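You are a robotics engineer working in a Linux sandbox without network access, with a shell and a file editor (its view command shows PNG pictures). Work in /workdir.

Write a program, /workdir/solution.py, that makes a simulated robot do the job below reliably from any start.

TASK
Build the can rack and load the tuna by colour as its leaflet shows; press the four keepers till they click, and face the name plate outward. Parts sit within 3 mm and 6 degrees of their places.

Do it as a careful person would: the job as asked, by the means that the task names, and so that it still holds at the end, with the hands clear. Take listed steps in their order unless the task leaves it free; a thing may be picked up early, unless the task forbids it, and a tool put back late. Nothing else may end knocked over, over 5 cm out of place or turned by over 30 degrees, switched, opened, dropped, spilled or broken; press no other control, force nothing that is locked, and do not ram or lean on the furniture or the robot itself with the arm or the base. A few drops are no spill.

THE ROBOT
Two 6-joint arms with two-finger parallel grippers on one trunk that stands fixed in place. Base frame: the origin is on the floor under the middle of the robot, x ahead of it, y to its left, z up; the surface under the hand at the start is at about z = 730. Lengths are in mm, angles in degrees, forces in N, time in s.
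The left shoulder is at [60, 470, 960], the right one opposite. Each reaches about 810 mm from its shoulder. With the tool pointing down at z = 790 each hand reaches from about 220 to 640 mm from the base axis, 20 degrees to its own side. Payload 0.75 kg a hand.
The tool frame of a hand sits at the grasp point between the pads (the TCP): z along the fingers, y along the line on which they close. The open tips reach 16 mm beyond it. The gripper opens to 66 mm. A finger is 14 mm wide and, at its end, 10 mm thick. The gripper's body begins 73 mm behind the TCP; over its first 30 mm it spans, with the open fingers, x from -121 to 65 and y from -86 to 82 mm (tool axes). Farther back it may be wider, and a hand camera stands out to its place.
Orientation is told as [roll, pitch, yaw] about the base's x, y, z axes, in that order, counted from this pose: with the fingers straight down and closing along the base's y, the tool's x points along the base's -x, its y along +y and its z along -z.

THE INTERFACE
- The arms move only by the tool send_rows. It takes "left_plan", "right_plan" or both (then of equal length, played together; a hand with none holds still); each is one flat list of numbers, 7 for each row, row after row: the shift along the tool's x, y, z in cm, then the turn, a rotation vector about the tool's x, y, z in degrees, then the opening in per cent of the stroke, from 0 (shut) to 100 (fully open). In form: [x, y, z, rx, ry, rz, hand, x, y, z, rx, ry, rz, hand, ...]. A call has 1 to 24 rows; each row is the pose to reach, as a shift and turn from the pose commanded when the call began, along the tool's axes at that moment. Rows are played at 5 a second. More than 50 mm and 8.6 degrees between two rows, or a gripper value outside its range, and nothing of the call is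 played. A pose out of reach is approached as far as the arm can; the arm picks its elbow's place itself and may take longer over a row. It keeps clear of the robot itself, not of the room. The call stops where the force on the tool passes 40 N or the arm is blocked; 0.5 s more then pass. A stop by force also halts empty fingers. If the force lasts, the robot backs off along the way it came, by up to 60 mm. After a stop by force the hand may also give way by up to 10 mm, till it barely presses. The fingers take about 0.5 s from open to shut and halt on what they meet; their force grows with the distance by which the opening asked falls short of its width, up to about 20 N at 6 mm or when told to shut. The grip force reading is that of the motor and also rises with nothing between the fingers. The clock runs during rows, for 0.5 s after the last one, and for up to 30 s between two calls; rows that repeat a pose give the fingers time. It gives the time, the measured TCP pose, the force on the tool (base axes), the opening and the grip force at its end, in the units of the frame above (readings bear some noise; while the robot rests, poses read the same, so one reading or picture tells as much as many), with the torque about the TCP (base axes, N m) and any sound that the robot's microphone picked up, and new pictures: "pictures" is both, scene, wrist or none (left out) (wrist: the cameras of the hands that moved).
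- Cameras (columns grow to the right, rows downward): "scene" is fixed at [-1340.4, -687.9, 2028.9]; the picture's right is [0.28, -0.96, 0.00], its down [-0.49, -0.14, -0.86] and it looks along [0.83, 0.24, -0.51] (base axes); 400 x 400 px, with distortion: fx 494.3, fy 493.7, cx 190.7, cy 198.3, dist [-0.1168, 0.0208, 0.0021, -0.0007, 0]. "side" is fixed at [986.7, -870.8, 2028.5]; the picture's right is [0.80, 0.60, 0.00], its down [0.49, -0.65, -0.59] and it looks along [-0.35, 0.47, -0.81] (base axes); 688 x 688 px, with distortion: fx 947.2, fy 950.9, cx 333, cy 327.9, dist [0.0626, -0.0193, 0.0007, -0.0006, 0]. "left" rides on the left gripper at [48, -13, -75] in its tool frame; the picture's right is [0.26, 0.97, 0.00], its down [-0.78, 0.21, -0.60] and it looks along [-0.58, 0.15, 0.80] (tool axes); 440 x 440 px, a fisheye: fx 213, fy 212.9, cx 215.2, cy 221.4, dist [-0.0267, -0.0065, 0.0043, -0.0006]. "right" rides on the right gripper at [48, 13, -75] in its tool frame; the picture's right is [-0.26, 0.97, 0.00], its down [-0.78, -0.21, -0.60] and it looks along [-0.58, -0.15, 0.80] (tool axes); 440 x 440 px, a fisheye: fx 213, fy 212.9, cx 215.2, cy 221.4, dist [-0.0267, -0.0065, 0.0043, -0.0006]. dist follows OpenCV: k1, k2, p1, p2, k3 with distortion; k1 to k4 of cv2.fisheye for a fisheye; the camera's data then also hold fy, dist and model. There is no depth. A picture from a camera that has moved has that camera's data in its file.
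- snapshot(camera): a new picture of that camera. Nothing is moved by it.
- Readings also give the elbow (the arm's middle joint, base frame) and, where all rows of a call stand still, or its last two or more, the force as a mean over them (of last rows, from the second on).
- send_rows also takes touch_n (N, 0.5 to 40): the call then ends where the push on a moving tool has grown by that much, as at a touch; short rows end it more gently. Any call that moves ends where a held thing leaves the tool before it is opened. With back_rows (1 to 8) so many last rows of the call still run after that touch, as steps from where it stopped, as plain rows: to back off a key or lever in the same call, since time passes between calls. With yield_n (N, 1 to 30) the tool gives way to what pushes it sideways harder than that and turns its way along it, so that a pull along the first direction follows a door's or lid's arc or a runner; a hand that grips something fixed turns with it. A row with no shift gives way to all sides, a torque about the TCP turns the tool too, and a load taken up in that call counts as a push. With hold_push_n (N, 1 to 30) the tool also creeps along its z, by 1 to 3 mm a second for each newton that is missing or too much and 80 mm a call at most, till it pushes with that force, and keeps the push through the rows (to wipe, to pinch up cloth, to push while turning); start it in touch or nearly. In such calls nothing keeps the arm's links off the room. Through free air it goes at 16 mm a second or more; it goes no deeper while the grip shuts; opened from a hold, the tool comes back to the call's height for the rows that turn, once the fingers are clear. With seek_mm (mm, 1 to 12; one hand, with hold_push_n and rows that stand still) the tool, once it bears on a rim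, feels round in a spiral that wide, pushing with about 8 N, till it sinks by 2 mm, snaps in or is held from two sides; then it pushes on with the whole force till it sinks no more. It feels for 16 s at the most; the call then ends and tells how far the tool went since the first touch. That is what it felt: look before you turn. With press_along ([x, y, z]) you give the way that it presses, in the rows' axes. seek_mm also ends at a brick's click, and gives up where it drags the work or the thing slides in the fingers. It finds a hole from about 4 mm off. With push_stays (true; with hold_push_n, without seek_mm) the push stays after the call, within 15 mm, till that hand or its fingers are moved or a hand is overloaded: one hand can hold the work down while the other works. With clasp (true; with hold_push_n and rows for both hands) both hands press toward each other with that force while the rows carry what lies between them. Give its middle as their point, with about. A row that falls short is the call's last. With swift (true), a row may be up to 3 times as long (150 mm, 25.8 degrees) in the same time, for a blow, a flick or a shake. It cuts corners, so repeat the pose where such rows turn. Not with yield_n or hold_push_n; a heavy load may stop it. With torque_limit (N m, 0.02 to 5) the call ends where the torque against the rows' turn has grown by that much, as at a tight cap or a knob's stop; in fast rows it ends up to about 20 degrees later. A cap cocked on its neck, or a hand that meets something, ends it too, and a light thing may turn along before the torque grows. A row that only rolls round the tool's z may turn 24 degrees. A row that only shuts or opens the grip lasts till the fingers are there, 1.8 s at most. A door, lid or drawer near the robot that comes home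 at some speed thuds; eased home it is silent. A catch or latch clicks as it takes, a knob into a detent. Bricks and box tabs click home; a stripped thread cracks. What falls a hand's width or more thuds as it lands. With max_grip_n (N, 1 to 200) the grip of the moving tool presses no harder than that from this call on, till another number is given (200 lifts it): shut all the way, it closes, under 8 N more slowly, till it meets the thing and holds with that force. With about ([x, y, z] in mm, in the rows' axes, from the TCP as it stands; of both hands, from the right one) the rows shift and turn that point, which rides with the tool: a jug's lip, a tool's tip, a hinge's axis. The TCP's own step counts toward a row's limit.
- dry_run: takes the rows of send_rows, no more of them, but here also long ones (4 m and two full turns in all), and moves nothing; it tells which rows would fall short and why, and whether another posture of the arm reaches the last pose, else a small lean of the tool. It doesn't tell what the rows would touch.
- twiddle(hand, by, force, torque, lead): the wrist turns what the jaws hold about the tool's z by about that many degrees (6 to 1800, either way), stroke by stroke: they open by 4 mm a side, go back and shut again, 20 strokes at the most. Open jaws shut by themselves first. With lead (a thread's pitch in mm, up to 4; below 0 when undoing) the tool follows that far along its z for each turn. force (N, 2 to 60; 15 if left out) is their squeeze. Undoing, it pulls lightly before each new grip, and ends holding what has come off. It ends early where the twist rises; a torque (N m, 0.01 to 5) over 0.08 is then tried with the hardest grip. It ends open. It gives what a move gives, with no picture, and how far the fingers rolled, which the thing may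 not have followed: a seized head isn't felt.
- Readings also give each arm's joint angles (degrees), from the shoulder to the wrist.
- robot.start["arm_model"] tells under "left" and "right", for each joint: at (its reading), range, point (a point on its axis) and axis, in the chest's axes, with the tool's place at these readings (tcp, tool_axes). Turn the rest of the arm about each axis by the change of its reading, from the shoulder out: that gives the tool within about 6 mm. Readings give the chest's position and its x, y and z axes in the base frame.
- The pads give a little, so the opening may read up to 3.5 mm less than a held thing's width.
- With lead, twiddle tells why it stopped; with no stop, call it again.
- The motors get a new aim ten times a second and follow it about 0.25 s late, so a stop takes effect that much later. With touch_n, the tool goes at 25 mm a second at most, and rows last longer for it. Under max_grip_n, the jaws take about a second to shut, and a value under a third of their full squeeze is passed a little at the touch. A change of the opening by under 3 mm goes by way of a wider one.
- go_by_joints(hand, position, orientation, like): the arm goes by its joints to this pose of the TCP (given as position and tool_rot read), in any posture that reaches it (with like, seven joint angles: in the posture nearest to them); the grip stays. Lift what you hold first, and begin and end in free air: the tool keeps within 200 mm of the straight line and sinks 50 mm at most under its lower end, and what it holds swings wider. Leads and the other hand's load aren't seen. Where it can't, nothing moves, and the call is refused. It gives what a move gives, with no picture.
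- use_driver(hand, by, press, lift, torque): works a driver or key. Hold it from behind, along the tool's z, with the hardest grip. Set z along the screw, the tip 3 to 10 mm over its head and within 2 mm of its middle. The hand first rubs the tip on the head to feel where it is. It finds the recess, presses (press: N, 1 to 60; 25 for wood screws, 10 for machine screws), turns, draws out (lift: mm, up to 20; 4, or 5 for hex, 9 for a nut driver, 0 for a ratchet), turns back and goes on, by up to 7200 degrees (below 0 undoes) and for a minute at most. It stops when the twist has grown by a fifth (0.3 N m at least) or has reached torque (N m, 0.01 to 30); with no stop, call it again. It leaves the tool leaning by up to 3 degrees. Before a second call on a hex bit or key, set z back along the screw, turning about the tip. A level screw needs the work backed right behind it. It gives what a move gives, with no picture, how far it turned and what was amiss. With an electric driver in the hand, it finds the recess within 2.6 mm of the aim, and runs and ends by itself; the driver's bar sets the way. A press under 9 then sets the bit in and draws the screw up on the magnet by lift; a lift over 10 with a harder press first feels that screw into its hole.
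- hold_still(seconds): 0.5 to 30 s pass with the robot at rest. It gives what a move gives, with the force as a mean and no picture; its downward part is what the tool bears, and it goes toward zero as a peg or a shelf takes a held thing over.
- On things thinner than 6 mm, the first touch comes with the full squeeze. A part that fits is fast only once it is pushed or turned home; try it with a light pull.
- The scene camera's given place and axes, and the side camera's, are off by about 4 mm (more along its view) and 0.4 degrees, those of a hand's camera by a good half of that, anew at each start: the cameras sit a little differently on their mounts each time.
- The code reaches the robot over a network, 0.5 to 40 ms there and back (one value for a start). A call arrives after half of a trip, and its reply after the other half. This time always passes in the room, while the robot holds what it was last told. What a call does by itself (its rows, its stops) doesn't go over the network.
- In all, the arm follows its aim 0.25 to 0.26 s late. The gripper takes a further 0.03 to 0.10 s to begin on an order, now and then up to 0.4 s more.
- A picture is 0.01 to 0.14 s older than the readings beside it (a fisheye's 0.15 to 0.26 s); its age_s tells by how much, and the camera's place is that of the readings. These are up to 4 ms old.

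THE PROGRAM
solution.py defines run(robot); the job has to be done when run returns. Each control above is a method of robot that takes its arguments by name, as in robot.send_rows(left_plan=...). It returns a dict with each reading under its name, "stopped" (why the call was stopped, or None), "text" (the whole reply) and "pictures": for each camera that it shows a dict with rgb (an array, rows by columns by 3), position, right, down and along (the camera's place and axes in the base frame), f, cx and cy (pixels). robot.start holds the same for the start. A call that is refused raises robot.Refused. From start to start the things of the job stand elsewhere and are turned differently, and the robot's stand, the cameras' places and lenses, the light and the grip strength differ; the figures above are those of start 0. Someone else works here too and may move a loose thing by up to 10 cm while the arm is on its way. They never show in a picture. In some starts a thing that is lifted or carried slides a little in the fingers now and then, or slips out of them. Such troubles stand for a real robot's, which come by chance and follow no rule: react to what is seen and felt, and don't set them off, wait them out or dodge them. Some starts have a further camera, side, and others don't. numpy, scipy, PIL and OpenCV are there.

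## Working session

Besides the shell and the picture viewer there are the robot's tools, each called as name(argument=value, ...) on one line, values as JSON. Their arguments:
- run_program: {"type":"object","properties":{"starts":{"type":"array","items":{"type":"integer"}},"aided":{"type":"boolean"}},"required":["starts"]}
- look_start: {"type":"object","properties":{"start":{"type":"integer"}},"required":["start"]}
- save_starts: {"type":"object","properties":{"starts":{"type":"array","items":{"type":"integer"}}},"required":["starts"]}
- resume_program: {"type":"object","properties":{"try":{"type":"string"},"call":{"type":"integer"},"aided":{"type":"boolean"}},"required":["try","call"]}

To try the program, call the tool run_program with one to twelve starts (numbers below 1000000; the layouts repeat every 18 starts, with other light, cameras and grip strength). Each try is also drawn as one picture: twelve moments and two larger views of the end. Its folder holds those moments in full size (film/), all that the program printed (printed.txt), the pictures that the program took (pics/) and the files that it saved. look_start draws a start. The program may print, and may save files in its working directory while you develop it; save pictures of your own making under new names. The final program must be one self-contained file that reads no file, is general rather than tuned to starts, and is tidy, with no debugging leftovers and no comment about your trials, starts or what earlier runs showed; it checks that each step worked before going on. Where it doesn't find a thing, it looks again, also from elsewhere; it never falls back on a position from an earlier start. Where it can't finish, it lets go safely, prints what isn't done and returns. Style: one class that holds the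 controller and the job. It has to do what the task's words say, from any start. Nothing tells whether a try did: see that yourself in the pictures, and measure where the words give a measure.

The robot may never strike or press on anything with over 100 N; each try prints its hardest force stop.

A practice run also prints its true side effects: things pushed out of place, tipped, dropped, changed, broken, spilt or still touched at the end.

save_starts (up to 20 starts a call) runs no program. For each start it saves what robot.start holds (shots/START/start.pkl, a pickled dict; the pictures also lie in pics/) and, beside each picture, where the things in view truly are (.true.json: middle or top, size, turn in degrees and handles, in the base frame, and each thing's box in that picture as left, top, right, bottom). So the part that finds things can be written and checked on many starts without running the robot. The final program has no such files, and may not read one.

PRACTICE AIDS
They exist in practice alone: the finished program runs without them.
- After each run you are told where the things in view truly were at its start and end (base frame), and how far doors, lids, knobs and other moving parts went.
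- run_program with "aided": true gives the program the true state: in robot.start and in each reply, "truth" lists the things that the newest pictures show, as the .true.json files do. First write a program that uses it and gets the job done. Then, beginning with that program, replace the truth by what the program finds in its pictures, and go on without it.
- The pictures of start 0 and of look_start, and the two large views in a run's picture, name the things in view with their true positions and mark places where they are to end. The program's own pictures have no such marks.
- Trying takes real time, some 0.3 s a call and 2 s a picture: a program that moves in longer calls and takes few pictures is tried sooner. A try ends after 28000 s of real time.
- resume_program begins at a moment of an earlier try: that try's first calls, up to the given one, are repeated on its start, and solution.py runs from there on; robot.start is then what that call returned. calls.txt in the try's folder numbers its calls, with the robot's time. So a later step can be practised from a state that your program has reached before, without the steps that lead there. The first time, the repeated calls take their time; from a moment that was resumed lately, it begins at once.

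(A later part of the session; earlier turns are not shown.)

```bash
cd /workdir && cat src/j1_belief.py src/j2_drive.py src/j3_find.py
```

```text
# ---------------------------------------------------------------- the job

JOINT_ERROR = (0.7, 0.7, 0.9, 2.0, 1.5, 1.3)  # one sigma of what the joints' readings hide
WOBBLE = np.repeat([0.7, 0.18], 3)  # of what is left at the tool, which changes with the posture
FIT_ERROR = np.repeat([0.2, 0.15], 3)
PASS = 3.5  # the least that it costs to pass a part from hand to hand
SLACKS = ((0.4, 0.6), (3, 6), (7, 20))
TOUR = [((-110, 0), 35, 0), ((-60, -280), 10, 0), ((-120, -430), 15, 0), ((100, -420), 15, 0), ((100, -210), 15, 0),
        ((100, 270), 15, 0), ((-80, 280), 10, 0)]  # spots of the mat, with the tilt and heading of the look
ROUND = [((x, y), tilt, heading) for tilt, heading in ((25, -40), (10, 0), (30, 40))
         for y in (0, -240, -460, 240, 440) for x in (-100, 100)]


class Job:
    """Keeps one Kalman filter of the arms' hidden errors and the parts' poses, drives the arms, builds the rack.

    Arms and parts are bodies: each has a pose `local` to its `parent` and a `slot` in the covariance.
    """

    def __init__(self, robot):
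        self.robot = robot
        self.random = np.random.default_rng(0)
        self.cov = np.zeros((0, 0))
        kinds = plinth_kind(), side_kind(), rod_kind(), can_kind(), keeper_kind(), plate_kind()
        self.kinds = {kind.name: kind for kind in kinds}
        self.parts = []
        self.fixtures = [Record(shape=furniture(), parent=None, local=np.eye(4))]
        self.plinth = self.mat = None
        self.unexplored = np.zeros((0, 4))  # balls beside the mat, in its frame, where no picture has shown free space
        self.places = leaflet()
        self.clicks = 0
        self.arms = [self.take_arm(name) for name in ('left', 'right')]

    # ------------------------------------------------------------ what is believed

    def allot(self, sigma):
        n = len(self.cov)
        self.cov = np.pad(self.cov, (0, 6))
        self.cov[n:, n:] = np.diag(np.square(sigma))
        return slice(n, n + 6)

    def take_arm(self, name):
        start = self.robot.start
        arm = new_arm(start, name)
        vars(arm).update(
            slot=self.allot(WOBBLE), local=np.eye(4), joint_slot=self.allot(JOINT_ERROR), offsets=np.zeros(6),
            q=angles(arm, tool_pose(start, name)), readings=start[name + '_joint angles'],
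            way=np.zeros(6), trim=np.zeros(6), aim=None, in_step=False,
            side=1 if name == 'left' else -1, grip=OPEN, width=start[name + '_width'], load=None,
            mount=stated_mount(start, name), balance=np.ones(3, np.float32))
        self.calibrate(arm, start['pictures'][name])
        return arm

    def calibrate(self, arm, picture):
        """Correct the camera's place on the hand by where it sees the open fingers."""
        at = inv(arm.mount)
        root = spread(np.eye(4), (2.5, 2.5, 3.5), 0.2, at[:3, 3])
        fit = fit_shape(new_view(picture), finger_outline(arm.width, arm.side), at, root @ root.T)
        if fit.share > 0.75:
            arm.mount = inv(fit.at)

    def hand_at(self, arm, q):
        """Where the tool truly is when the joints read q."""
        return chain(arm, q + arm.offsets)[0] @ arm.local

    def joints(self, arm, tool):
        return angles(arm, tool @ inv(arm.local)) - arm.offsets

    def where(self, body):
        if body is None:
            return np.eye(4)
        return self.hand_at(body, body.q) if body in self.arms else self.where(body.parent) @ body.local

    def sway(self, body, point):
        """The step of the body at this point for each unit of the filter's state."""
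        if body is None:
            return np.zeros((6, len(self.cov)))
        at = self.where(body)
        steps = self.sway(None if body in self.arms else body.parent, point)
        steps[:, body.slot] = spread(at, 1, 1, point)
        if body in self.arms:
            steps[:, body.joint_slot] = spread(pose(at[:3, 3]), 1, 1, point) @ jacobian(body, body.q + body.offsets)
        return steps

    def believe(self, part, parent, at, shift, angle, frame=None):
        """Begin anew with a part: it is at `at`, give or take so much along and about the frame's axes."""
        local = inv(self.where(parent)) @ at
        part.parent, part.local = parent, pose(local[:3, 3], turn(turn_vector(local)))
        self.cov[part.slot] = self.cov[:, part.slot] = 0
        self.loosen(part, shift, angle, frame)

    def loosen(self, part, shift, angle, frame=None):
        root = spread(np.eye(4) if frame is None else inv(self.where(part)) @ frame, shift, angle, np.zeros(3))
        self.cov[part.slot, part.slot] += root @ root.T

    def add_part(self, kind, at, shift, angle):
        part = Record(slot=self.allot(np.zeros(6)), kind=kind, shape=kind.tracked, colour=None, place=None, share=0.0,
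                      misses=0, failures=0, tried=[], inspected=False, lost=False, handled=False, home=None)
        self.believe(part, None, at, shift, angle, pose(at[:3, 3]))
        self.parts.append(part)
        return part

    def things(self, *skipped):
        """Shape and pose of all that is known to stand or lie about."""
        return [(body.shape, self.where(body)) for body in self.fixtures + self.parts
                if body not in skipped and body.parent not in self.arms]

    def picture(self, arm):
        reply = self.robot.snapshot(camera=arm.name)
        self.listen(reply)
        view = new_view(reply['pictures'][arm.name])
        hide_fingers(view, arm.mount, arm.width)
        if self.mat:
            spots = apply(inv(self.camera(arm)) @ self.where(self.mat), self.mat.kind.spots)
            rows, cols = cells(view, project(view, spots))
            rgb = view.rgb[rows, cols][view.free[rows, cols] & ~hidden(spots, self.screens(arm, self.mat))] + 1
            if len(rgb) > 40:
                greener = rgb[np.argsort(rgb[:, 1] / rgb[:, 0])][int(0.5 * len(rgb)):int(0.85 * len(rgb))]
                arm.balance = MAT_RGB / np.median(greener, axis=0)
        view.arm, view.rgb = arm, view.rgb * arm.balance
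        if self.mat:
            self.unexplored = self.unexplored[~bare(view, apply(inv(self.camera(arm)), self.clutter()[:-1, :3]))]
        return view

    def clutter(self):
        """Balls where other people's things may stand."""
        return np.vstack([moved(self.where(self.mat), self.unexplored), np.zeros(4)])

    def camera(self, arm):
        return self.where(arm) @ arm.mount

    def screens(self, arm, part):
        """What may hide the part from this arm's camera, in the camera's frame."""
        other, back = self.other(arm), inv(self.camera(arm))
        things = self.things(part) + [(hand_shape(round(other.width)), self.where(other))]
        things += [(hand.load.shape, self.where(hand.load)) for hand in self.arms if hand.load not in (None, part)]
        return [(shape, back @ at) for shape, at in things]

    def other(self, arm):
        return self.arms[arm is self.arms[0]]

    def match(self, view, part):
        """Fit the part where it is expected."""
        camera, at = self.camera(view.arm), self.where(part)
        slope = np.kron(np.eye(2), camera[:3, :3].T) @ (self.sway(part, at[:3, 3]) - self.sway(view.arm, at[:3, 3]))
        expected, at = slope @ self.cov @ slope.T + np.diag(FIT_ERROR ** 2), inv(camera) @ at
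        fit = fit_shape(view, part.shape, at, expected, self.screens(view.arm, part))
        vars(fit).update(step=gap(fit.at, at), slope=slope, expected=expected, state=self.cov)
        if part.kind.grasps and np.linalg.norm(fit.step[:3]) > 15 and self.taken(part.kind, camera @ fit.at, part):
            fit.merit = 0.0
        return fit

    def observe(self, view, part, slacks=((0, 0),)):
        """Find the part and learn from that. None: it is out of view; False: it isn't there.

        While its fit is poor, the next of the slacks (mm, degrees) is tried by which it may have slid.
        """
        before, fits = self.cov, []
        for shift, angle in slacks:
            self.cov = before.copy()
            if part.parent in self.arms:
                grip = self.where(part.parent) @ pose(PAD)
                self.loosen(part, np.multiply(shift, (1, 0.2, 1)), np.multiply(angle, (0.2, 1, 0.2)), grip)
            else:
                self.loosen(part, np.multiply(shift, (1, 1, 0.5)), np.multiply(angle, (0.3, 0.3, 0.4)),
                            pose(self.where(part)[:3, 3]))
            fits.append(self.match(view, part))
            fits[-1].merit -= 0.07 * (len(fits) - 1) + (fits[-1].seen < part.kind.least)
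            if fits[0].seen < part.kind.least or fits[-1].merit > part.kind.sure + 0.1:
                break
        fit = max(fits, key=lambda fit: fit.merit)
        if fit.merit < part.kind.match:
            self.cov = fits[0].state
            return None if fits[0].seen < part.kind.least else False
        gain = fit.state @ fit.slope.T @ np.linalg.inv(fit.expected)
        step, cov = gain @ fit.step, fit.state - gain @ (fit.expected - fit.cov) @ gain.T
        self.cov, part.share = (cov + cov.T) / 2, fit.share
        for body in self.arms + self.parts:
            body.local = body.local @ pose(step[body.slot][:3], turn(step[body.slot][3:]))
        for arm in self.arms:
            arm.offsets = arm.offsets + step[arm.joint_slot]
        return True

    # ------------------------------------------------------------ driving the arms

    def listen(self, reply):
        """Count the clicks; after a pop, any of the keepers may have come loose."""
        for line in reply['text'].splitlines():
            if line.startswith('heard'):
                self.clicks += 'snap' in line or 'click' in line
                for place in self.places if 'pop' in line else ():
                    place.unlatched = place.name == 'keeper'

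    def read(self, reply):
        """Take in a call's readings; a hand that has moved has a new wobble. False if a part was dropped."""
        self.listen(reply)
        for arm in self.arms:
            q = angles(arm, tool_pose(reply, arm.name))
            moved_by = np.abs(q - arm.q).max()
            if moved_by > 0.3:
                kept = 0.9 * np.exp(-moved_by / 40)
                arm.local = nudged(np.eye(4), kept * gap(arm.local, np.eye(4)))
                self.cov[arm.slot] *= kept
                self.cov[:, arm.slot] *= kept
                self.cov[arm.slot, arm.slot] += np.diag(WOBBLE ** 2) * (1 - kept ** 2)
            arm.q, arm.width, arm.readings = q, reply[arm.name + '_width'], reply[arm.name + '_joint angles']
        emptied = [arm for arm in self.arms if arm.load and arm.grip == 0 and arm.width < 0.4 * arm.load.width]
        for arm in emptied:
            self.lose(arm)
        return not emptied

    def aim_for(self, arm, q, push):
        """What to command so that the joints read q while the tool pushes with this force."""
        sag, play = lag(arm, q)
        tool = chain(arm, q)[0]
        if arm.load:
            sag = sag + give(arm, q, -arm.load.kind.weight * Z, apply(tool @ arm.load.local, arm.load.kind.centre))
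        return chain(arm, q - sag + arm.way * play + arm.trim + give(arm, q, push, apply(tool, PAD)))[0]

    def synchronise(self, arm):
        """Rows count from the pose last commanded, which is unknown at the start and after a stop."""
        arm.way = np.zeros(6)
        aim = self.aim_for(arm, arm.q, 0 * Z)
        told = Rotation.from_matrix(aim[:3, :3] @ DOWN).as_euler('xyz', degrees=True)
        with contextlib.suppress(self.robot.Refused):
            reply = self.robot.go_by_joints(hand=arm.name, position=aim[:3, 3].tolist(), orientation=told.tolist(),
                                            like=list(arm.readings))
            arm.in_step = not reply['stopped']
            self.read(reply)
        arm.aim = aim if arm.in_step else chain(arm, arm.q)[0]

    def play(self, arm, aims):
        """Send tool poses as rows, long steps in parts. False if a call was stopped, fell short or dropped a part."""
        aims = [aim for a, b in zip([arm.aim, *aims], aims) for aim in between(a, b, 48, 8.3)]
        for first in range(0, len(aims), 24):
            batch = aims[first:first + 24]
            steps, arm.aim = [inv(arm.aim) @ aim for aim in batch], batch[-1]
            rows = [float(x) for step in steps for x in (*step[:3, 3] / 10, *turn_vector(step), 100 * arm.grip / OPEN)]
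            reply = self.robot.send_rows(**{arm.name + '_plan': rows})
            halted = reply['stopped'] or 'out of reach' in reply['text']
            arm.in_step = arm.in_step and not halted
            if not self.read(reply) or halted:
                return False
        return True

    def drive(self, arm, path, pushes=None):
        """Go through these readings of the joints, allowing for sag and friction. Free moves trim that allowance.

        A nearly straight arm trails its rows and dips, so there it is given more of them.
        """
        if not arm.in_step:
            self.synchronise(arm)
        if not all(usable(q) for q in path) or np.abs(np.diff([arm.q, *path], axis=0)).max() > 40:
            return False
        before = now = arm.q
        aims = []
        for last, q, push in zip([arm.q, *path], path, np.zeros((len(path), 3)) if pushes is None else pushes):
            moving = np.abs(q - now) > 0.04
            arm.way, now = np.where(moving, np.sign(q - now), arm.way), np.where(moving, q, now)
            rows = 1 + int(abs(q[2] - last[2]) / 2.5) * (min(q[2], last[2]) < 28)
            aims += [self.aim_for(arm, stop, push) for stop in np.linspace(last, q, rows + 1)[1:]]
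        if not self.play(arm, aims + aims[-1:]):
            return False
        if pushes is not None:
            return True
        if np.abs(path[-1] - arm.q).max() > 4:
            arm.in_step = False
            return False
        followed = (arm.q - before) * arm.way > 0.1
        arm.trim += followed * np.clip(path[-1] - arm.q, -0.5, 0.5) * (0.15, 0.25, 0.25, 0.1, 0.1, 0.1)
        return True

    def glide(self, arm, tool, speed=12.0):
        """Take the tool to this pose on a straight line, by `speed` mm a row."""
        return self.drive(arm, [self.joints(arm, stop) for stop in between(self.where(arm), tool, speed, speed / 3)])

    def set_grip(self, arm, width):
        arm.grip = min(width, OPEN)
        if not arm.in_step:
            self.synchronise(arm)
        self.play(arm, [arm.aim] * 2)

    def balls(self, arm, q, width):
        """Balls that fill the hand and the forearm."""
        tool, origins, _ = chain(arm, q + arm.offsets)
        forearm = np.column_stack([origins[2] + np.outer(np.arange(6) / 5, origins[4] - origins[2]), np.full(6, 42)])
        return np.vstack([moved(tool @ arm.local, hand_balls(round(width))), forearm])

    def laden_balls(self, arm, q):
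        balls = self.balls(arm, q, arm.width)
        if arm.load:
            balls = np.vstack([balls, moved(self.hand_at(arm, q) @ arm.load.local, arm.load.kind.balls)])
< truncated lines 295-297 >
...f roomy(self, arm, tool):
        """Whether the arm reaches this pose with room to spare round the hand and its load."""
        q = self.joints(arm, tool)
        return strain(q, 3.0) < np.inf and room(self.laden_balls(arm, q), self.things()) > 10

    def route(self, arm, goal):
        """Corners of a free way through joint space, or None. It keeps high above the mat if it can."""
        things, other = self.things(), np.vstack([self.laden_balls(self.other(arm), self.other(arm).q), self.clutter()])
        up = np.array([0, -1, 0.3, 0, 0, 0])

        def spaces(q):
            balls = self.laden_balls(arm, q)
            return np.array([room(balls, things), 0.6 * apart(balls, other),
                             min(balls[:, 2] - balls[:, 3]) - TABLE - 75])

        def free(corners, heeded):
            if any(strain(q, 3.0) == np.inf for q in corners[1:-1]):
                return False
            path = paced(arm, corners, 18)
            gone = 14.0 * np.arange(len(path))[:, None]
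            needed = np.minimum(22, np.minimum(ends[0] + 0.15 * gone, ends[1] + 0.15 * gone[::-1]) - 3)
            return all((spaces(path[k]) > needed[k])[:heeded].all() for k in self.random.permutation(len(path)))

        def retreats(q):
            stops = [self.joints(arm, self.hand_at(arm, q) @ pose(-back * Z)) for back in (50, 100)]
            stops += [q + by * up for by in (6, 12, 20, 32)]
            return [[]] + [[stop] for stop in stops if np.abs(stop - q).max() < 45]

        ends = spaces(arm.q), spaces(goal)
        vias = [a + b for a, b in itertools.product(retreats(arm.q), retreats(goal))]
        vias += [[(arm.q + goal) / 2 + by * up] for by in (6, 12, 20, 32)]
        vias.sort(key=lambda via: len(paced(arm, [arm.q, *via, goal], 31)))
        vias += [[q + 15 * up + self.random.normal(size=6) * (12, 10, 15, 15, 15, 15) for q in (arm.q, goal)]
                 for _ in range(60)]
        ways = [[arm.q, *via, goal] for via in vias]
        return next((way for heeded, count in ((3, 40), (2, None)) for way in ways[:count] if free(way, heeded)), None)

    def travel(self, arm, tool, park_other=True):
        """Take the tool to this pose through free air."""
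        goal, other = self.joints(arm, tool), self.other(arm)
        if not usable(goal):
            return False
        if park_other and apart(self.laden_balls(arm, goal), self.laden_balls(other, other.q)) < 90:
            self.park(other)
        corners = self.route(arm, goal)
        if corners is None and park_other and self.park(other):
            corners = self.route(arm, goal)
        return corners is not None and self.drive(arm, paced(arm, corners, 31))

    def park(self, arm):
        tool = pose((400, 400 * arm.side, 1010), DOWN)
        return np.abs(self.joints(arm, tool) - arm.q).max() < 5 or self.travel(arm, tool, False)

    def settle(self, arm, tool, within, there=False):
        """Go to the pose, unless nearly `there`, and again while the fingertips rest farther than this from it."""
        for attempt in range(3):
            if (attempt or there) and np.linalg.norm(apply(self.where(arm), PAD) - apply(tool, PAD)) < within:
                break
            if not self.glide(arm, tool):
                return False
        return True

    # ------------------------------------------------------------ finding the parts

    def viewpoint(self, arm, target, distance, sight):
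        """Cost and tool pose for a look at the target, as nearly along `sight` as the arm allows."""
        options = []
        for tilt, heading, roll in itertools.product(range(0, 61, 10), range(-80, 81, 20), range(-180, 180, 30)):
            axes = turn(Z * heading) @ turn(-Y * tilt) @ DOWN
            off = np.degrees(np.arccos(min(1, axes[:, 2] @ sight)))
            if off < 45 and (tilt or not heading):
                eye = pose(target - distance * axes[:, 2], axes @ turn(Z * roll) @ turn(Y * 12))
                tool = eye @ pose(-arm.mount[:3, 3])
                q = self.joints(arm, tool)
                options.append((off + 10 * strain(q) + 0.06 * np.abs(q - arm.q).max(), q, tool))
        things, clutter, other = self.things(), self.clutter(), self.other(arm)
        if other.load:
            clutter = np.vstack([clutter, self.laden_balls(other, other.q) + (0, 0, 0, 45)])
        for cost, q, tool in sorted(options, key=lambda option: option[0]):
            if cost < np.inf and room(balls := self.balls(arm, q, OPEN), things) > 25 and apart(balls, clutter) > 15:
                return cost, tool
        return np.inf, None

    def look_at(self, target, distance, tilt=20, heading=0, arms=None):
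        """A view of the target by the empty hand that gets there best, or None."""
        sight = turn(Z * heading) @ turn(-Y * tilt) @ -Z
        options = [(*self.viewpoint(arm, target, distance, sight), arm) for arm in arms or self.arms if not arm.load]
        for cost, tool, arm in sorted(options, key=lambda option: option[0] - 0.02 * option[2].side * target[1]):
            arm.grip = OPEN
            if tool is not None and self.travel(arm, tool, not self.other(arm).load):
                return self.picture(arm)
        return None

    def floor(self, places, anywhere=True):
        """The height of the ground at these places; nan where no part is looked for, on the mat or anywhere near it."""
        if self.mat is None:
            return np.full(len(places), TABLE + MAT)
        places = np.column_stack([places[:, :2], np.full(len(places), TABLE)])
        on_mat = apply(inv(self.where(self.mat)), places)[:, :2]
        x, y = (np.abs(on_mat) - self.mat.shape.corners[-1, :2]).T
        beside = anywhere & (x < np.where(on_mat[:, 0] < 0, 30, 90)) & (y < 170)
        heights = np.where(np.maximum(x, y) < 0, TABLE + MAT, np.where(beside, TABLE, np.nan))
        if self.plinth in self.parts:
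            inside = np.abs(apply(inv(self.where(self.plinth)), places)[:, :2]) < self.plinth.shape.corners[-1, :2]
            heights[inside.all(axis=1)] += 20 if anywhere else np.nan
        return heights

    def taken(self, kind, at, itself=None):
        """Whether a part there would lie inside one that is known."""
        others = [part for part in self.parts if part not in (self.mat, itself) and not part.lost]
        things, middle = [(part.shape, self.where(part)) for part in others], apply(at, kind.shape.middle)
        things += [(stand.shape, self.where(stand)) for stand in self.fixtures
                   if stand.parent in others and stand.parent.kind is not kind]
        twins = [apply(self.where(part), kind.shape.middle) for part in others if part.kind is kind]
        return (room(moved(at, kind.balls), things) < -5 or room(np.array([[*middle, 0]]), things) < 1
                or any(np.linalg.norm(twin - middle) < 20 for twin in twins))

    def candidates(self, view, kind, way, doubt):
        """Fits, best first, of parts of this kind that the view shows 'standing', 'lying' any way or 'tumbled'."""
        camera, screens, fits = self.camera(view.arm), self.screens(view.arm, None), []
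        root = np.kron(np.eye(2), camera[:3, :3].T) * np.r_[4, 4, doubt[0], doubt[1], doubt[1], 150 / kind.shape.radius]
        if kind.shape.look == 'dark':
            view = masked(view, [(self.mat.kind.rim, inv(camera) @ self.where(self.mat))])
        known = [part for part in self.parts if part.kind.grasps and not part.lost]
        unknown = masked(view, [(part.shape, inv(camera) @ self.where(part)) for part in known])
        floor, tumbled = functools.partial(self.floor, anywhere=way != 'standing'), way == 'tumbled'
        for rest in {'standing': kind.rests[:1], 'lying': kind.rests, 'tumbled': kind.rests[bool(kind.stand):]}[way]:
            roughs = sweep(unknown, kind.shape, rest, camera, floor, 2 * kind.count + 8, tumbled)
            for rough in (rough @ twin for rough in roughs for twin in kind.twins):
                at = inv(camera) @ rough
                if self.taken(kind, rough) or in_view(view, kind.shape, at, screens) < 0.55:
                    continue
                stand = [(kind.stand, at)] if kind.stand and rest is kind.rests[0] else []
                fit = fit_shape(view, kind.shape, at, root @ root.T, screens + stand)
                if (fit.seen < kind.least or fit.paint < kind.paint or fit.weakest < 0.3
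                        or (kind.name == 'rod' and not fit.whole)):
                    continue
                fit.colour = label_colour(view, kind, fit.at, screens + stand) if kind.colours else None
                fit.at, fit.stands = camera @ fit.at, bool(stand)
                if not tumbled:
                    turned = turn(Z * yaw_of(fit.at[:3, :3] @ rough[:3, :3].T))
                    fit.at = pose((*fit.at[:2, 3], rough[2, 3]), turned @ rough[:3, :3])
                needed = kind.sure + 0.07 * tumbled + 0.2 * (fit.colour == 'white')
                if fit.merit > needed and (fit.colour or not kind.colours):
                    fits.append(fit)
        return sorted(fits, key=lambda fit: -fit.merit - 0.3 * fit.weakest)

    def discover(self, view, kind, way):
        """Add the parts of this kind that the view shows and that are not known yet."""
        found, doubt = [], (10, 7) if way == 'tumbled' else kind.doubt
        for fit in self.candidates(view, kind, 'lying' if way == 'standing' and not kind.stand else way, doubt):
            if not self.taken(kind, fit.at) and len(found) < kind.count:
                part = self.add_part(kind, fit.at, (8, 8, doubt[0]), (doubt[1], doubt[1], 4))
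                part.colour = fit.colour
                if fit.stands:
                    self.fixtures.append(Record(shape=kind.stand, parent=part, local=np.eye(4)))
                if self.observe(view, part):
                    found.append(part)
                else:
                    self.forget(part)
        return found + self.discover(view, kind, way) if found and self.lacking([kind.name]) else found

    def forget(self, part):
        self.parts = [other for other in self.parts if other is not part]
        self.fixtures = [fixture for fixture in self.fixtures if fixture.parent is not part]

    def recognise(self, view):
        """Learn from all known things in the view; a loose part that is missed twice running is forgotten."""
        for part in list(self.parts):
            seen = self.observe(view, part) if part.parent not in self.arms else None
            at = inv(self.camera(view.arm)) @ self.where(part)
            plain = (seen is False and np.linalg.norm(at[:3, 3]) < 340
                     and in_view(view, part.shape, at, self.screens(view.arm, part)) > 0.8)
            part.misses = 0 if seen else part.misses + plain
            loose = not (part.place or part.lost or part.parent in self.arms or part in (self.plinth, self.mat))
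            if loose and part.misses >= 2:
                self.forget(part)

    def find_plinth(self, near):
        """Look for the plinth round this place; what stands on it goes with it. The view that shows it, or None."""
        kind, known = self.kinds['plinth'], self.parts
        for x, y in ((0, 0), (-60, 0), (60, 0), (0, -120), (0, 120), (0, -240), (0, 240), (-120, 0)):
            view = self.look_at(np.array([near[0] + x, near[1] + y, TABLE + MAT]), 300, 10)
            self.parts = [part for part in known if not self.plinth or self.plinth not in (part, part.parent)]
            fits = self.candidates(view, kind, 'lying', (10, 3)) if view else []
            self.parts = known
            if fits:
                self.plinth = self.plinth or self.add_part(kind, fits[0].at, 0, 0)
                self.believe(self.plinth, None, fits[0].at, (15, 15, 0.5), (0.15, 0.15, 4), pose(fits[0].at[:3, 3]))
                if self.observe(view, self.plinth):
                    return view
        return None

    def lay_mat(self, view):
        """The mat lies across the table, somewhere under the plinth."""
        under = pose((*self.where(self.plinth)[:2, 3], TABLE + MAT))
        self.mat = self.add_part(mat_kind(), under, (35, 20, 0.5), (0.1, 0.1, 1.5))
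        self.fixtures.append(Record(shape=surroundings(), parent=self.mat, local=np.eye(4)))
        self.observe(view, self.mat)
        spots = np.mgrid[-200:300:20, -600:-200:20, 23:124:20, 14:15].reshape(4, -1).T
        self.unexplored = spots[(spots[:, 0] > 190) | (spots[:, 1] < -430)]

    def lacking(self, names):
        return [self.kinds[name] for name in names
                if sum(part.kind.name == name for part in self.parts) < self.kinds[name].count]

    def look_over(self, spot, tilt, heading, kinds, way):
        """Look at a spot of the mat for parts of these kinds."""
        view = self.look_at(apply(self.where(self.mat), (*spot, 0)), 280, tilt, heading)
        if view:
            self.recognise(view)
            for kind in kinds:
                self.discover(view, kind, way)

    def inspect(self, part):
        """Find a loose part anew from close by, however it lies now; failing that, look round its place."""
        kind, target = part.kind, apply(self.where(part), part.shape.middle)
        looks = [(110 + 1.4 * kind.shape.radius, 30, 0), (280, 10, 0)]
        looks += [(280, 30, -50), (280, 30, 50), (380, 10, 0)] * part.lost

        def away(new):
            return np.linalg.norm(apply(self.where(new), kind.shape.middle) - target)

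        self.leave_stand(part)
        for number, (distance, tilt, heading) in enumerate(looks):
            view = self.look_at(target, distance, tilt, heading)
            if view:
                self.forget(part)
                self.recognise(view)
                found = self.discover(view, kind, 'lying')
                if not found and part.lost and part.handled and number < 4:
                    found = self.discover(view, kind, 'tumbled')
                new = min((new for new in found if kind.name != 'can' or new.colour == part.colour),
                          key=away, default=None)
                if new and (part.lost or away(new) < 25):
                    vars(new).update(tried=part.tried, handled=part.handled, inspected=not (part.lost and number),
                                     failures=part.failures + (number and not part.lost))
                    return
        self.forget(part)

    def leave_stand(self, part):
        for fixture in self.fixtures:
            if fixture.parent is part:
                fixture.parent, fixture.local = self.mat, inv(self.where(self.mat)) @ self.where(part)

    def check(self, arm, part, *marks):
        """Take a picture and learn from it, first where the marks are. Whether the part was seen."""
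        view = self.picture(arm)
        for mark in marks:
            self.loosen(mark, (0.15, 0.15, 0), 0.1 if mark.place else (0, 0, 0.03))
            mark.misses = (mark.misses + 1) * (self.observe(view, mark) is False)
        return self.observe(view, part, SLACKS)
```

```bash
cd /workdir && cat dev/state.py dev/t.py dev/build.py
```

```text
exec(open('/workdir/dev/tools.py').read()); exec(open('/workdir/dev/cand.py').read())
def getstate(run,n,fresh=True):
    run=glob.glob('/workdir/runs/'+run+'*')[0]; job=Job.__new__(Job); vars(job).update(pickle.load(open(run+'/state%02d.pkl'%n,'rb'))[0]); job.robot=None
    if fresh:
        job.kinds={k.name:k for k in (plinth_kind(),side_kind(),rod_kind(),can_kind(),keeper_kind(),plate_kind())}
        for p in job.parts: p.kind=job.kinds.get(p.kind.name,p.kind); p.shape=getattr(p.kind,"tracked",p.shape)
    return job
def name(p): return '%s%d'%(p.kind.name,p.slot.start//6)
def step(s): return '%s%s%s c%.1f p%s sk%.0f'%(s.arm.name[0].upper(),apply(s.grasp.tool,PAD).round().astype(int),s.grasp.tool[:3,2].round(1),s.cost,str(getattr(s,'play',''))+(' sp%.1f'%s.space if hasattr(s,'space') else ''),np.linalg.norm(turn_vector(inv(s.symmetry@s.grasp.tool)@s.tool)) if hasattr(s,'symmetry') else 0)
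def getview(run,job,n):
    run=glob.glob('/workdir/runs/'+run+'*')[0]
    if run not in _OBS: _OBS[run]=pickle.load(open(run+'/obs.pkl','rb'))
    d=_OBS[run][1][n]; files=sorted(f for f in glob.glob(run+'/p/*.png') if not os.path.basename(f).startswith('000'))
    for a,b in zip(job.arms,pickle.loads(d.job).arms): vars(a).update(vars(b))
    rgb=cv2.imread(files[n-1])[...,::-1].astype(np.float32)*d.balance
    return Record(rgb=rgb.astype(np.float32),focal=d.focal,centre=d.centre,dist=d.dist,free=np.unpackbits(d.free)[:440*440].reshape(440,440)>0,kept={},arm=job.arms[d.name=='right'])
_OBS={}
_gs=getstate
def getstate(run,n,fresh=True):
    job=_gs(run,n,fresh)
    for f in job.fixtures:
        if fresh and abs(np.ptp(f.shape.corners[:,1])-220)<1: f.shape=job.kinds['rod'].stand
    return job


# ---- dev tail
import pickle, time, traceback, os
ONLY = None
STATE = None
DROP = {}
CAP = 800
#CONFIG
T0 = time.time()
class Tap:
    def __init__(s, robot):
        s.r, s.start, s.Refused, s.rec, s.t, s.truth, s.pics = robot, robot.start, robot.Refused, [], 0, {}, 0
    def __getattr__(s, name):
        def call(**k):
            if len(s.rec) > CAP: raise RuntimeError('cap')
            reply = getattr(s.r, name)(**k)
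            s.rec.append((name, k, {a: ({c: {e: f for e, f in d.items() if e != 'rgb'} for c, d in b.items()} if a == 'pictures' and b else b) for a, b in reply.items()}))
            s.t = reply.get('time', s.t); s.last = reply if 'time' in reply else getattr(s, 'last', None)
            if name == 'snapshot': s.pics += 1; s.truth = reply.get('truth') or []
            extra = [l for l in reply.get('text', '').split('\n') if any(w in l.lower() for w in ('sound', 'click', 'thud', 'heard', 'short', 'reach'))]
            if reply.get('stopped') or extra: log('!! %s %s %s' % (name, reply.get('stopped'), extra))
            return reply
        return call
LOG = Record(f=None, depth=0, job=None, hook=None)
def log(text):
    r = LOG.job.robot
    LOG.f.write('%3d p%-3d %4.0fs %s%s\n' % (len(r.rec), r.pics, r.t, ' ' * LOG.depth, text)); LOG.f.flush()
def v(a, n=1): return '(' + ' '.join('%.*f' % (n, x) for x in np.ravel(a)) + ')'
def tag(x):
    if isinstance(x, Record):
        if hasattr(x, 'grasp'): return '%s[%s]%s c%.1f play%s' % (x.arm.name[0].upper(), v(apply(x.grasp.tool, PAD), 0), v(x.grasp.tool[:3, 2]), x.cost, getattr(x, 'play', ''))
        if hasattr(x, 'kind'): return '%s%d' % (x.kind.name, x.slot.start // 6)
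        if hasattr(x, 'shoulder'): return x.name[0].upper()
        if hasattr(x, 'number'): return '#%d%s' % (x.number, x.name)
        if hasattr(x, 'rgb'): return 'view'
        return getattr(x, 'name', 'rec')
    if isinstance(x, list): return '[' + ', '.join(map(tag, x[:4])) + ']' if x and not isinstance(x[0], (np.ndarray, tuple)) else '[%d]' % len(x)
    if isinstance(x, np.ndarray): return v(x[:3, 3] if x.shape == (4, 4) else x, 0)
    if isinstance(x, float): return '%.1f' % x
    return '' if callable(x) else str(x)
WORDS = {'side': 'stepped side', 'rod': 'collared rod', 'can': 'tuna', 'plate': 'name plate', 'plinth': 'plinth'}
def state(job, part):
    at = job.where(part); out = 'share %.2f' % part.share
    if part.parent in job.arms: out += ' held ' + v(gap(inv(part.local), part.grip0)) if hasattr(part, 'grip0') else ''
    place = getattr(job, 'current', None)
    if place is not None and job.plinth:
        rel = inv(job.goal(place)) @ at
        if np.linalg.norm(rel[:3, 3]) < 60: out += ' vs place ' + ''.join(map(v, misfit(part.kind, rel)))
    truth = job.robot.truth or []; mid = apply(at, part.shape.middle)
    same = [t for t in truth if WORDS.get(part.kind.name, '?') in t['name'] and 'centre' in t]; pl = [t for t in truth if 'plinth' in t['name']]
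    if same:
        t = min(same, key=lambda t: np.linalg.norm(mid - t['centre'])); err = mid - t['centre']
        if pl: err = err - (apply(job.where(job.plinth), (0, 0, -10)) - pl[0]['centre'])
        out += ' err%s %s tilt %s' % ('P' if pl else '', v(err), t.get('tilt'))
    return out
def wrap_method(name, after=None, before=False):
    f = getattr(Job, name)
    def g(self, *a, **k):
        if before: log('%s %s' % (name, ' '.join(map(tag, a)))); LOG.depth += 1
        t0 = time.process_time(); out = f(self, *a, **k)
        if before: LOG.depth -= 1
        text = after(self, out, *a) if after else ''
        if text is not None: log('%s%s -> %s %s%s' % (name, '' if before else ' ' + ' '.join(map(tag, a[:2])), tag(out), text, ' [%.0fs cpu]' % (time.process_time() - t0) if time.process_time() - t0 > 8 else ''))
        if LOG.hook: LOG.hook(self, name, out, a)
        return out
    setattr(Job, name, g)
def after_grab(job, out, part, step):
    if out: part.grip0 = inv(part.local)
    return 'width %.1f' % step.arm.width
def force(job, arm): return 'F' + v(job.robot.last[arm.name + '_wrist_force'], 0)
_fill = Job.fill
def fill(job, place):
    if ONLY is not None and place.number not in ONLY: return True
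    job.current = place
    if not place.part:
        pickle.dump(({k: x for k, x in vars(job).items() if k != 'robot'}, len(job.robot.rec)), open('state%02d.pkl' % place.number, 'wb'))
    return _fill(job, place)
Job.fill = fill
for n in ('fill', 'put', 'hand_over', 'pick', 'inspect', 'look_over', 'press', 'set_down', 'review', 'find_plinth', 'finish'):
    if hasattr(Job, n): wrap_method(n, lambda *a: None, True)
wrap_method('grab', after_grab)
wrap_method('plan'); wrap_method('lose'); wrap_method('forget')
wrap_method('discover', lambda j, o, *a: ' '.join('%s%s%.2f' % (p.colour or '', v(j.where(p)[:3, 3], 0), p.share) for p in o) if o else None)
wrap_method('check', lambda j, o, arm, part, *a: state(j, part) + ''.join(' MISS' + tag(m) for m in a if m.misses))
wrap_method('seat', lambda j, o, arm, tools, *a: 'left ' + v(apply(j.where(arm), PAD) - apply(tools[-1], PAD)) + force(j, arm) + ' push %.0f' % a[0])
wrap_method('judge', lambda j, o, arm, part, place: 'OK' if place.part else 'REJECTED')
for n in ('travel', 'glide'): wrap_method(n, lambda j, o, *a: None if o else '')
wrap_method('synchronise', lambda j, o, arm: None if arm.in_step else 'NOT IN STEP')
OBS, VIEWS, CUR = [], {}, Record(part=None)
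_fit, _match, _picture = fit_shape, Job.match, Job.picture
def fit_shape(view, shape, at, cov, others=()):
    f = _fit(view, shape, at, cov, others)
    if CUR.part: OBS.append(Record(pic=LOG.job.robot.pics, call=len(LOG.job.robot.rec), tag=tag(CUR.part), shape=shape, at=at, cov=cov, others=[(s, a.astype(np.float32)) for s, a in others], fit=Record(**vars(f))))
    return f
def match(s, view, part):
    CUR.part = part; o = _match(s, view, part); CUR.part = None; return o
def picture(s, arm):
    v = _picture(s, arm)
    VIEWS[s.robot.pics] = Record(focal=v.focal, centre=v.centre, dist=v.dist, free=np.packbits(v.free), balance=arm.balance, camera=s.camera(arm), name=arm.name, parts=[(tag(p), p.shape, s.where(p)) for p in s.parts],
        job=pickle.dumps(Record(arms=[Record(q=a.q, local=a.local, offsets=a.offsets, mount=a.mount, width=a.width) for a in s.arms])))
    return v
Job.match, Job.picture = match, picture
_put = Job.put
def put(s, part, place, step):
    by = DROP.pop(place.number, None)
    if by is not None:
        arm = part.parent; s.travel(arm, shifted(s.where(arm), np.array(by, float))); log('TEST DROP'); s.set_grip(arm, OPEN); s.set_grip(arm, 0)
        return False
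    return _put(s, part, place, step)
Job.put = put
def run(robot):
    LOG.f = open('log.txt', 'w'); tap = Tap(robot)
    if STATE:
        job = Job.__new__(Job); vars(job).update(pickle.load(open(STATE, 'rb'))[0]); job.robot = tap
    else: job = Job(tap)
    LOG.job = job
    try:
        if STATE: Job.survey = lambda s: True
        job.work(); job.finish()
    except Exception:
        log(traceback.format_exc())
    finally:
        pickle.dump((robot.start, tap.rec), open('rec.pkl', 'wb')); pickle.dump((OBS, VIEWS), open('obs.pkl', 'wb'))
        if job.plinth: pickle.dump([(tag(p), p.colour, p.place and p.place.number, job.where(p)) for p in job.parts], open('end.pkl', 'wb'))
    print('done', sum(p.part is not None for p in job.places), len(tap.rec), 'cpu %.0f wall %.0f' % (time.process_time(), time.time() - T0))
import sys,glob
text=''.join(open(p).read() for p in sorted(glob.glob('/workdir/src/*.py')))
if len(sys.argv)>1: text+=open('/workdir/dev/t.py').read().replace('#CONFIG',sys.argv[1])
open('/workdir/solution.py','w').write(text); compile(text,'solution.py','exec')
```

```bash
cd /workdir && cat src/j4_plan.py src/j6_job.py
```

```text
    # ------------------------------------------------------------ choosing grasps

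    def stations(self, arm, part, at, grasps, skews, lenience=0.0):
        """For each grasp, the cheapest way for the arm to hold the part at `at`, or in a pose like it."""
        kind, things, grips = part.kind, self.things(part), np.array([grasp.tool for grasp in grasps])[:, None]
        exact = at @ kind.symmetries @ grips
        outward = unit(np.cross(Z, np.einsum('...ji,...j', exact[..., :3, :3], exact[..., :3, 3] - arm.shoulder)))
        slants = turns(outward[:, :, None] * skews[:, :1] + skews[:, 1:3] @ (X, Z))
        slants[..., :3, 3] = -0.12 * np.abs(skews[:, 1:2]) * Z
        tools = exact[:, :, None] @ pose(PAD) @ slants @ pose(-PAD)
        if setting := skews is kind.setting:
            tools[..., :3, 3] += at[:3, 3] - footing(kind, tools @ np.linalg.inv(grips)[:, None])
        tools[..., 2, 3] += skews[:, 3]
        qs = self.joints(arm, np.stack([tools, tools @ pose(-45 * Z), pose(kind.lift * Z) @ tools], axis=-3))
        costs = strain(qs, lenience + np.array([0, 2, 2])).max(axis=-1)
        costs += 0.002 * np.abs(qs[..., 0, :] - arm.q).max(axis=-1) + skews[:, 4] + 1 + tools[..., 2, 2]
        costs[(tools[..., 2, 2] > -0.15) | (np.ptp(qs, axis=-2).max(axis=-1) > 40)] = np.inf
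        costs += [grasp.cost + twist(kind, grasp.tool, tool) for grasp, tool in zip(grasps, tools)]
        found = []
        for grasp, tool, q, cost in sorted(zip(grasps, tools, qs, costs), key=lambda entry: entry[3].min()):
            best = Record(cost=min([option.cost for option in found], default=np.inf) + 9, grasp=None)
            for k in zip(*np.unravel_index(np.argsort(cost, axis=None)[:600 if setting else 60], cost.shape)):
                if cost[k] + 1.2 >= best.cost:
                    break
                play, space, balls = self.fit_hand(arm, q[k], grasp.width, things)
                spare = play - 0.2 * np.linalg.norm(skews[k[1], :3])
                if space > 0.5 - lenience / 2 and spare > 2:
                    total = cost[k] + 4 / (max(space, 0) + 1) + 6 / spare + max(0, 8 - apart(balls, self.clutter())) / 2
                    if total < best.cost:
                        best = Record(cost=total, arm=arm, part=part, grasp=grasp, symmetry=kind.symmetries[k[0]],
                                      play=play, tool=inv(at) @ tool[k], drop=skews[k[1], 3])
            found += [best] if best.grasp else []
        return found

    def fit_hand(self, arm, stops, width, things):
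        """How much wider than the width the hand can open at these postures; the room left; the hand's balls."""
        balls = self.balls(arm, stops[0], width + 6)
        if (space := room(balls, things, 12)) < -1:
            return 6, space, balls
        for play in np.minimum((22, 15, 10, 6), OPEN - width):
            balls = np.vstack([self.balls(arm, stop, width + play) for stop in (*stops, stops[:2].mean(axis=0))])
            if (space := room(balls, things, 12)) > 3:
                break
        return play, space, balls

    def meeting(self, kind, giver, given, taken, things):
        """The cheapest way to pass a part from the giver's grasp to the other hand's in the air; or None."""
        taker, grips = self.other(giver), kind.symmetries @ taken.tool
        lines = (given.tool - grips)[:, :3] @ (0, 0, -200, 1) * giver.side
        wide = np.linalg.norm(lines, axis=1)
        if wide.max() < 220:
            return None
        level = turns(unit(np.cross(lines, Y)) * np.degrees(np.arccos(unit(lines)[:, 1:2].clip(-1, 1))))
        ats = turns(np.outer(range(0, 360, 30), Y))[:, None] @ level
        ats[..., :3, 3] = (min(self.where(self.plinth)[0, 3] - 70, 470), 0, 950) - (ats @ grips @ (*PAD, 1))[..., :3]
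        costs, qs = np.where(wide < 220, np.inf, (400 - wide) / 150), []
        for arm, tools, grasp in ((giver, ats @ given.tool, given), (taker, ats @ grips, taken)):
            near, far = self.joints(arm, np.array([tools, tools @ pose(-55 * Z)]))
            costs = costs + (strain(near) + strain(far)) / 2 + twist(kind, grasp.tool, tools)
            costs[np.abs(near - far).max(axis=-1) > 35] = np.inf
            qs.append(near)
        costs += 0.002 * np.abs(qs[0] - giver.q).max(axis=-1)
        held = moved(given.tool, np.vstack([hand_balls(round(given.width + play)) for play in (0, 12)]))
        taking = np.vstack([moved(pose(-back * Z), hand_balls(round(taken.width + play)))
                            for back, play in ((0, 0), (0, 16), (20, 16))])
        best = Record(cost=np.inf)
        for n in np.argsort(costs.min(axis=0)):
            k = costs[:, n].argmin(), n
            if costs[k] + 2.4 >= best.cost:
                break
            space = apart(held, moved(grips[n], taking))
            cost = costs[k] + 2 + 12 / (space + 1) + 3 * max(0, 6 - space) if space > 4 else np.inf
            if cost < best.cost:
                balls = [self.balls(giver, qs[0][k], OPEN), self.balls(taker, qs[1][k], OPEN),
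                         moved(ats[k], kind.balls)]
                if room(np.vstack(balls), things) > 20:
                    best = Record(cost=cost, arm=taker, grasp=taken, symmetry=kind.symmetries[n], play=16,
                                  tool=grips[n], at=ats[k])
        return best if best.cost < np.inf else None

    def as_held(self, part):
        return Record(number=-1, tool=inv(part.local), width=part.width, cost=0.0)

    def plan(self, parts, place):
        """A chain of steps that takes one of the parts to the place: the hold, passes, the setting down. Or None."""
        return self.cheapest(parts, self.goal(place), 0.0) or self.cheapest(parts, self.goal(place), 3.0)

    def cheapest(self, parts, goal, lenience):
        part, kind = parts[0], parts[0].kind
        ends = [end for arm in self.arms for end in self.stations(arm, part, goal, kind.grasps, kind.setting, lenience)]
        if part.parent in self.arms:
            starts = [Record(cost=0.0, arm=part.parent, part=part, grasp=self.as_held(part))]
            for end in self.stations(part.parent, part, goal, [starts[0].grasp], kind.setting, 3.0):
                end.cost += 4 * part.refused - 2
                ends.append(end)
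        else:
            stood = [fixture.parent for fixture in self.fixtures]
            starts = []
            for loose, arm in itertools.product(parts, self.arms):
                slants = kind.taking if loose in stood else LOOSE
                starts += self.stations(arm, loose, self.where(loose), kind.grasps, slants, lenience)
            for start in starts:
                tried = start.part.tried.count((start.arm.name, start.grasp.number))
                start.cost += 3 * (tried + start.part.failures + 1 - start.part.share)
        return self.search(part, starts, ends) if starts and ends else None

    def search(self, part, starts, ends):
        """Best-first search for the cheapest chain from a start to an end. A pass is worked out when its turn comes."""
        kind, things, order = part.kind, self.things(), itertools.count()
        endings, reached, queue = {(end.arm.name, id(end.grasp)): end for end in ends}, set(), []

        def enqueue(chain, arm, grasp, pending):
            ending = endings.get((arm.name, id(grasp)), Record(cost=np.inf))
            hope = min(ending.cost, *(end.cost + PASS * (1 + (end.arm is arm)) for end in ends))
            cost = sum(step.cost for step in chain) + PASS * pending + hope
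            heapq.heappush(queue, (cost, next(order), chain, arm, grasp, pending))

        for start in starts:
            enqueue([start], start.arm, start.grasp, False)
        while queue:
            _, _, chain, arm, grasp, pending = heapq.heappop(queue)
            key = arm and (arm.name, id(grasp))
            if key is None:
                return chain
            if key in reached:
                continue
            if pending:
                step = self.meeting(kind, chain[-1].arm, chain[-1].grasp, grasp, things)
                if step:
                    step.cost += grasp.cost + 3 * part.tried.count((arm.name, grasp.number))
                    enqueue([*chain, step], arm, grasp, False)
                continue
            reached.add(key)
            if key in endings:
                whole = [*chain, endings[key]]
                heapq.heappush(queue, (sum(step.cost for step in whole), next(order), whole, None, None, False))
            for taken in kind.grasps:
                enqueue(chain, self.other(arm), taken, True)
        return None

    # ------------------------------------------------------------ the job

    def survey(self):
        """Find the plinth, the mat and the parts on and beside it."""
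        view = self.find_plinth((530, -30))
        if view is None:
            return False
        self.lay_mat(view)
        standing = ['rod', 'side', 'plate', 'can']
        for number, look in enumerate(TOUR + ROUND[:10]):
            if number < len(TOUR) or self.lacking(standing):
                self.look_over(*look, self.lacking(standing) + [self.kinds['keeper']], 'standing')
        return True

    def loose(self, place):
        """The parts that could fill the place; if one of them is in a hand, only that."""
        parts = [part for part in self.parts if part.kind.name == place.name and place.colour in (None, part.colour)]
        held = [part for part in parts if part.parent in self.arms]
        return held or [part for part in parts if not part.place and part.failures < 9]

    def fetch(self, place, parts):
        """Pick up the part that gets to the place best, or first take a closer look at one."""
        lost, astray = [part for part in parts if part.lost], [part for part in parts if part.handled]
        steps = None if lost else astray and self.plan(astray, place) or self.plan(parts, place)
        if steps is None:
            part = min(lost or parts, key=lambda part: part.failures)
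            part.failures += 3 * (not lost)
            self.inspect(part)
        elif place.name == 'keeper' and not steps[0].part.inspected:
            self.inspect(steps[0].part)
        else:
            self.pick(steps[0])

    def deliver(self, place, part):
        """Take a held part one stage nearer to its place; where that keeps failing, it is set down for a new start."""
        arm, failures, steps = part.parent, part.failures, self.plan([part], place)
        if steps and len(steps) > 2:
            self.hand_over(part, steps[1])
        elif steps and self.put(part, place, steps[1]):
            self.judge(arm, part, place)
        else:
            part.failures, part.refused = part.failures + 1, part.refused + 1
        if arm.load and (steps is None or part.failures // 4 > failures // 4):
            self.set_down(part)

    def fill(self, place):
        """Bring a fitting part to the place, stage by stage, from however things stand."""
        looks = ((look, way) for tour in (TOUR, ROUND) for way in ('lying', 'tumbled') for look in tour)
        for _ in range(30):
            while not (place.part or self.loose(place)) and (search := next(looks, None)):
                self.look_over(*search[0], [self.kinds[place.name]], search[1])
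            parts = self.loose(place)
            if place.part or not parts:
                break
            if parts[0].parent in self.arms:
                self.deliver(place, parts[0])
            else:
                self.fetch(place, parts)
        if all(other.part for other in self.places if other.name == place.name):
            for phantom in [part for part in self.parts if part.kind.name == place.name and not part.place]:
                self.forget(phantom)
        for keeper in self.places:
            if keeper.part and keeper.unlatched:
                self.press(keeper)
        return place.part is not None

    def review(self):
        """Look at the rack from both sides; a part that is seen amiss and never in its place is judged anew."""
        verdicts = {place.number: [] for place in self.places}
        for y in (-60, 60):
            view = self.look_at(apply(self.where(self.plinth), (-20, y, 60)), 260, 25)
            for place in self.places if view and self.observe(view, self.plinth) else ():
                if place.name in ('can', 'plate'):
                    seen = self.observe(view, place.part, SLACKS)
                    verdicts[place.number] += [] if seen is None else [seen and self.sits(place.part, place, 0.5)]
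        for place in self.places:
            if verdicts[place.number] and not any(verdicts[place.number]):
                self.judge(view.arm, place.part, place)
        return all(place.part for place in self.places)

    def work(self):
        if self.survey():
            for _ in range(3):
                if not all(self.fill(place) for place in self.places) or self.review():
                    break

    def finish(self):
        """Empty the hands, take them away and tell what is not done."""
        for arm in self.arms:
            if arm.load:
                self.set_down(arm.load)
            self.park(arm)
        undone = [f"{place.colour or ''} {place.name} at {place.local[:2, 3].round().tolist()}".strip()
                  for place in self.places if place.unlatched or not place.part]
        print('Not done: ' + ', '.join(undone) if undone else 'The rack is built and loaded.')


def run(robot):
    job = Job(robot)
    try:
        job.work()
    except robot.Refused as refusal:
        print('A call was refused:', refusal)
    job.finish()
```

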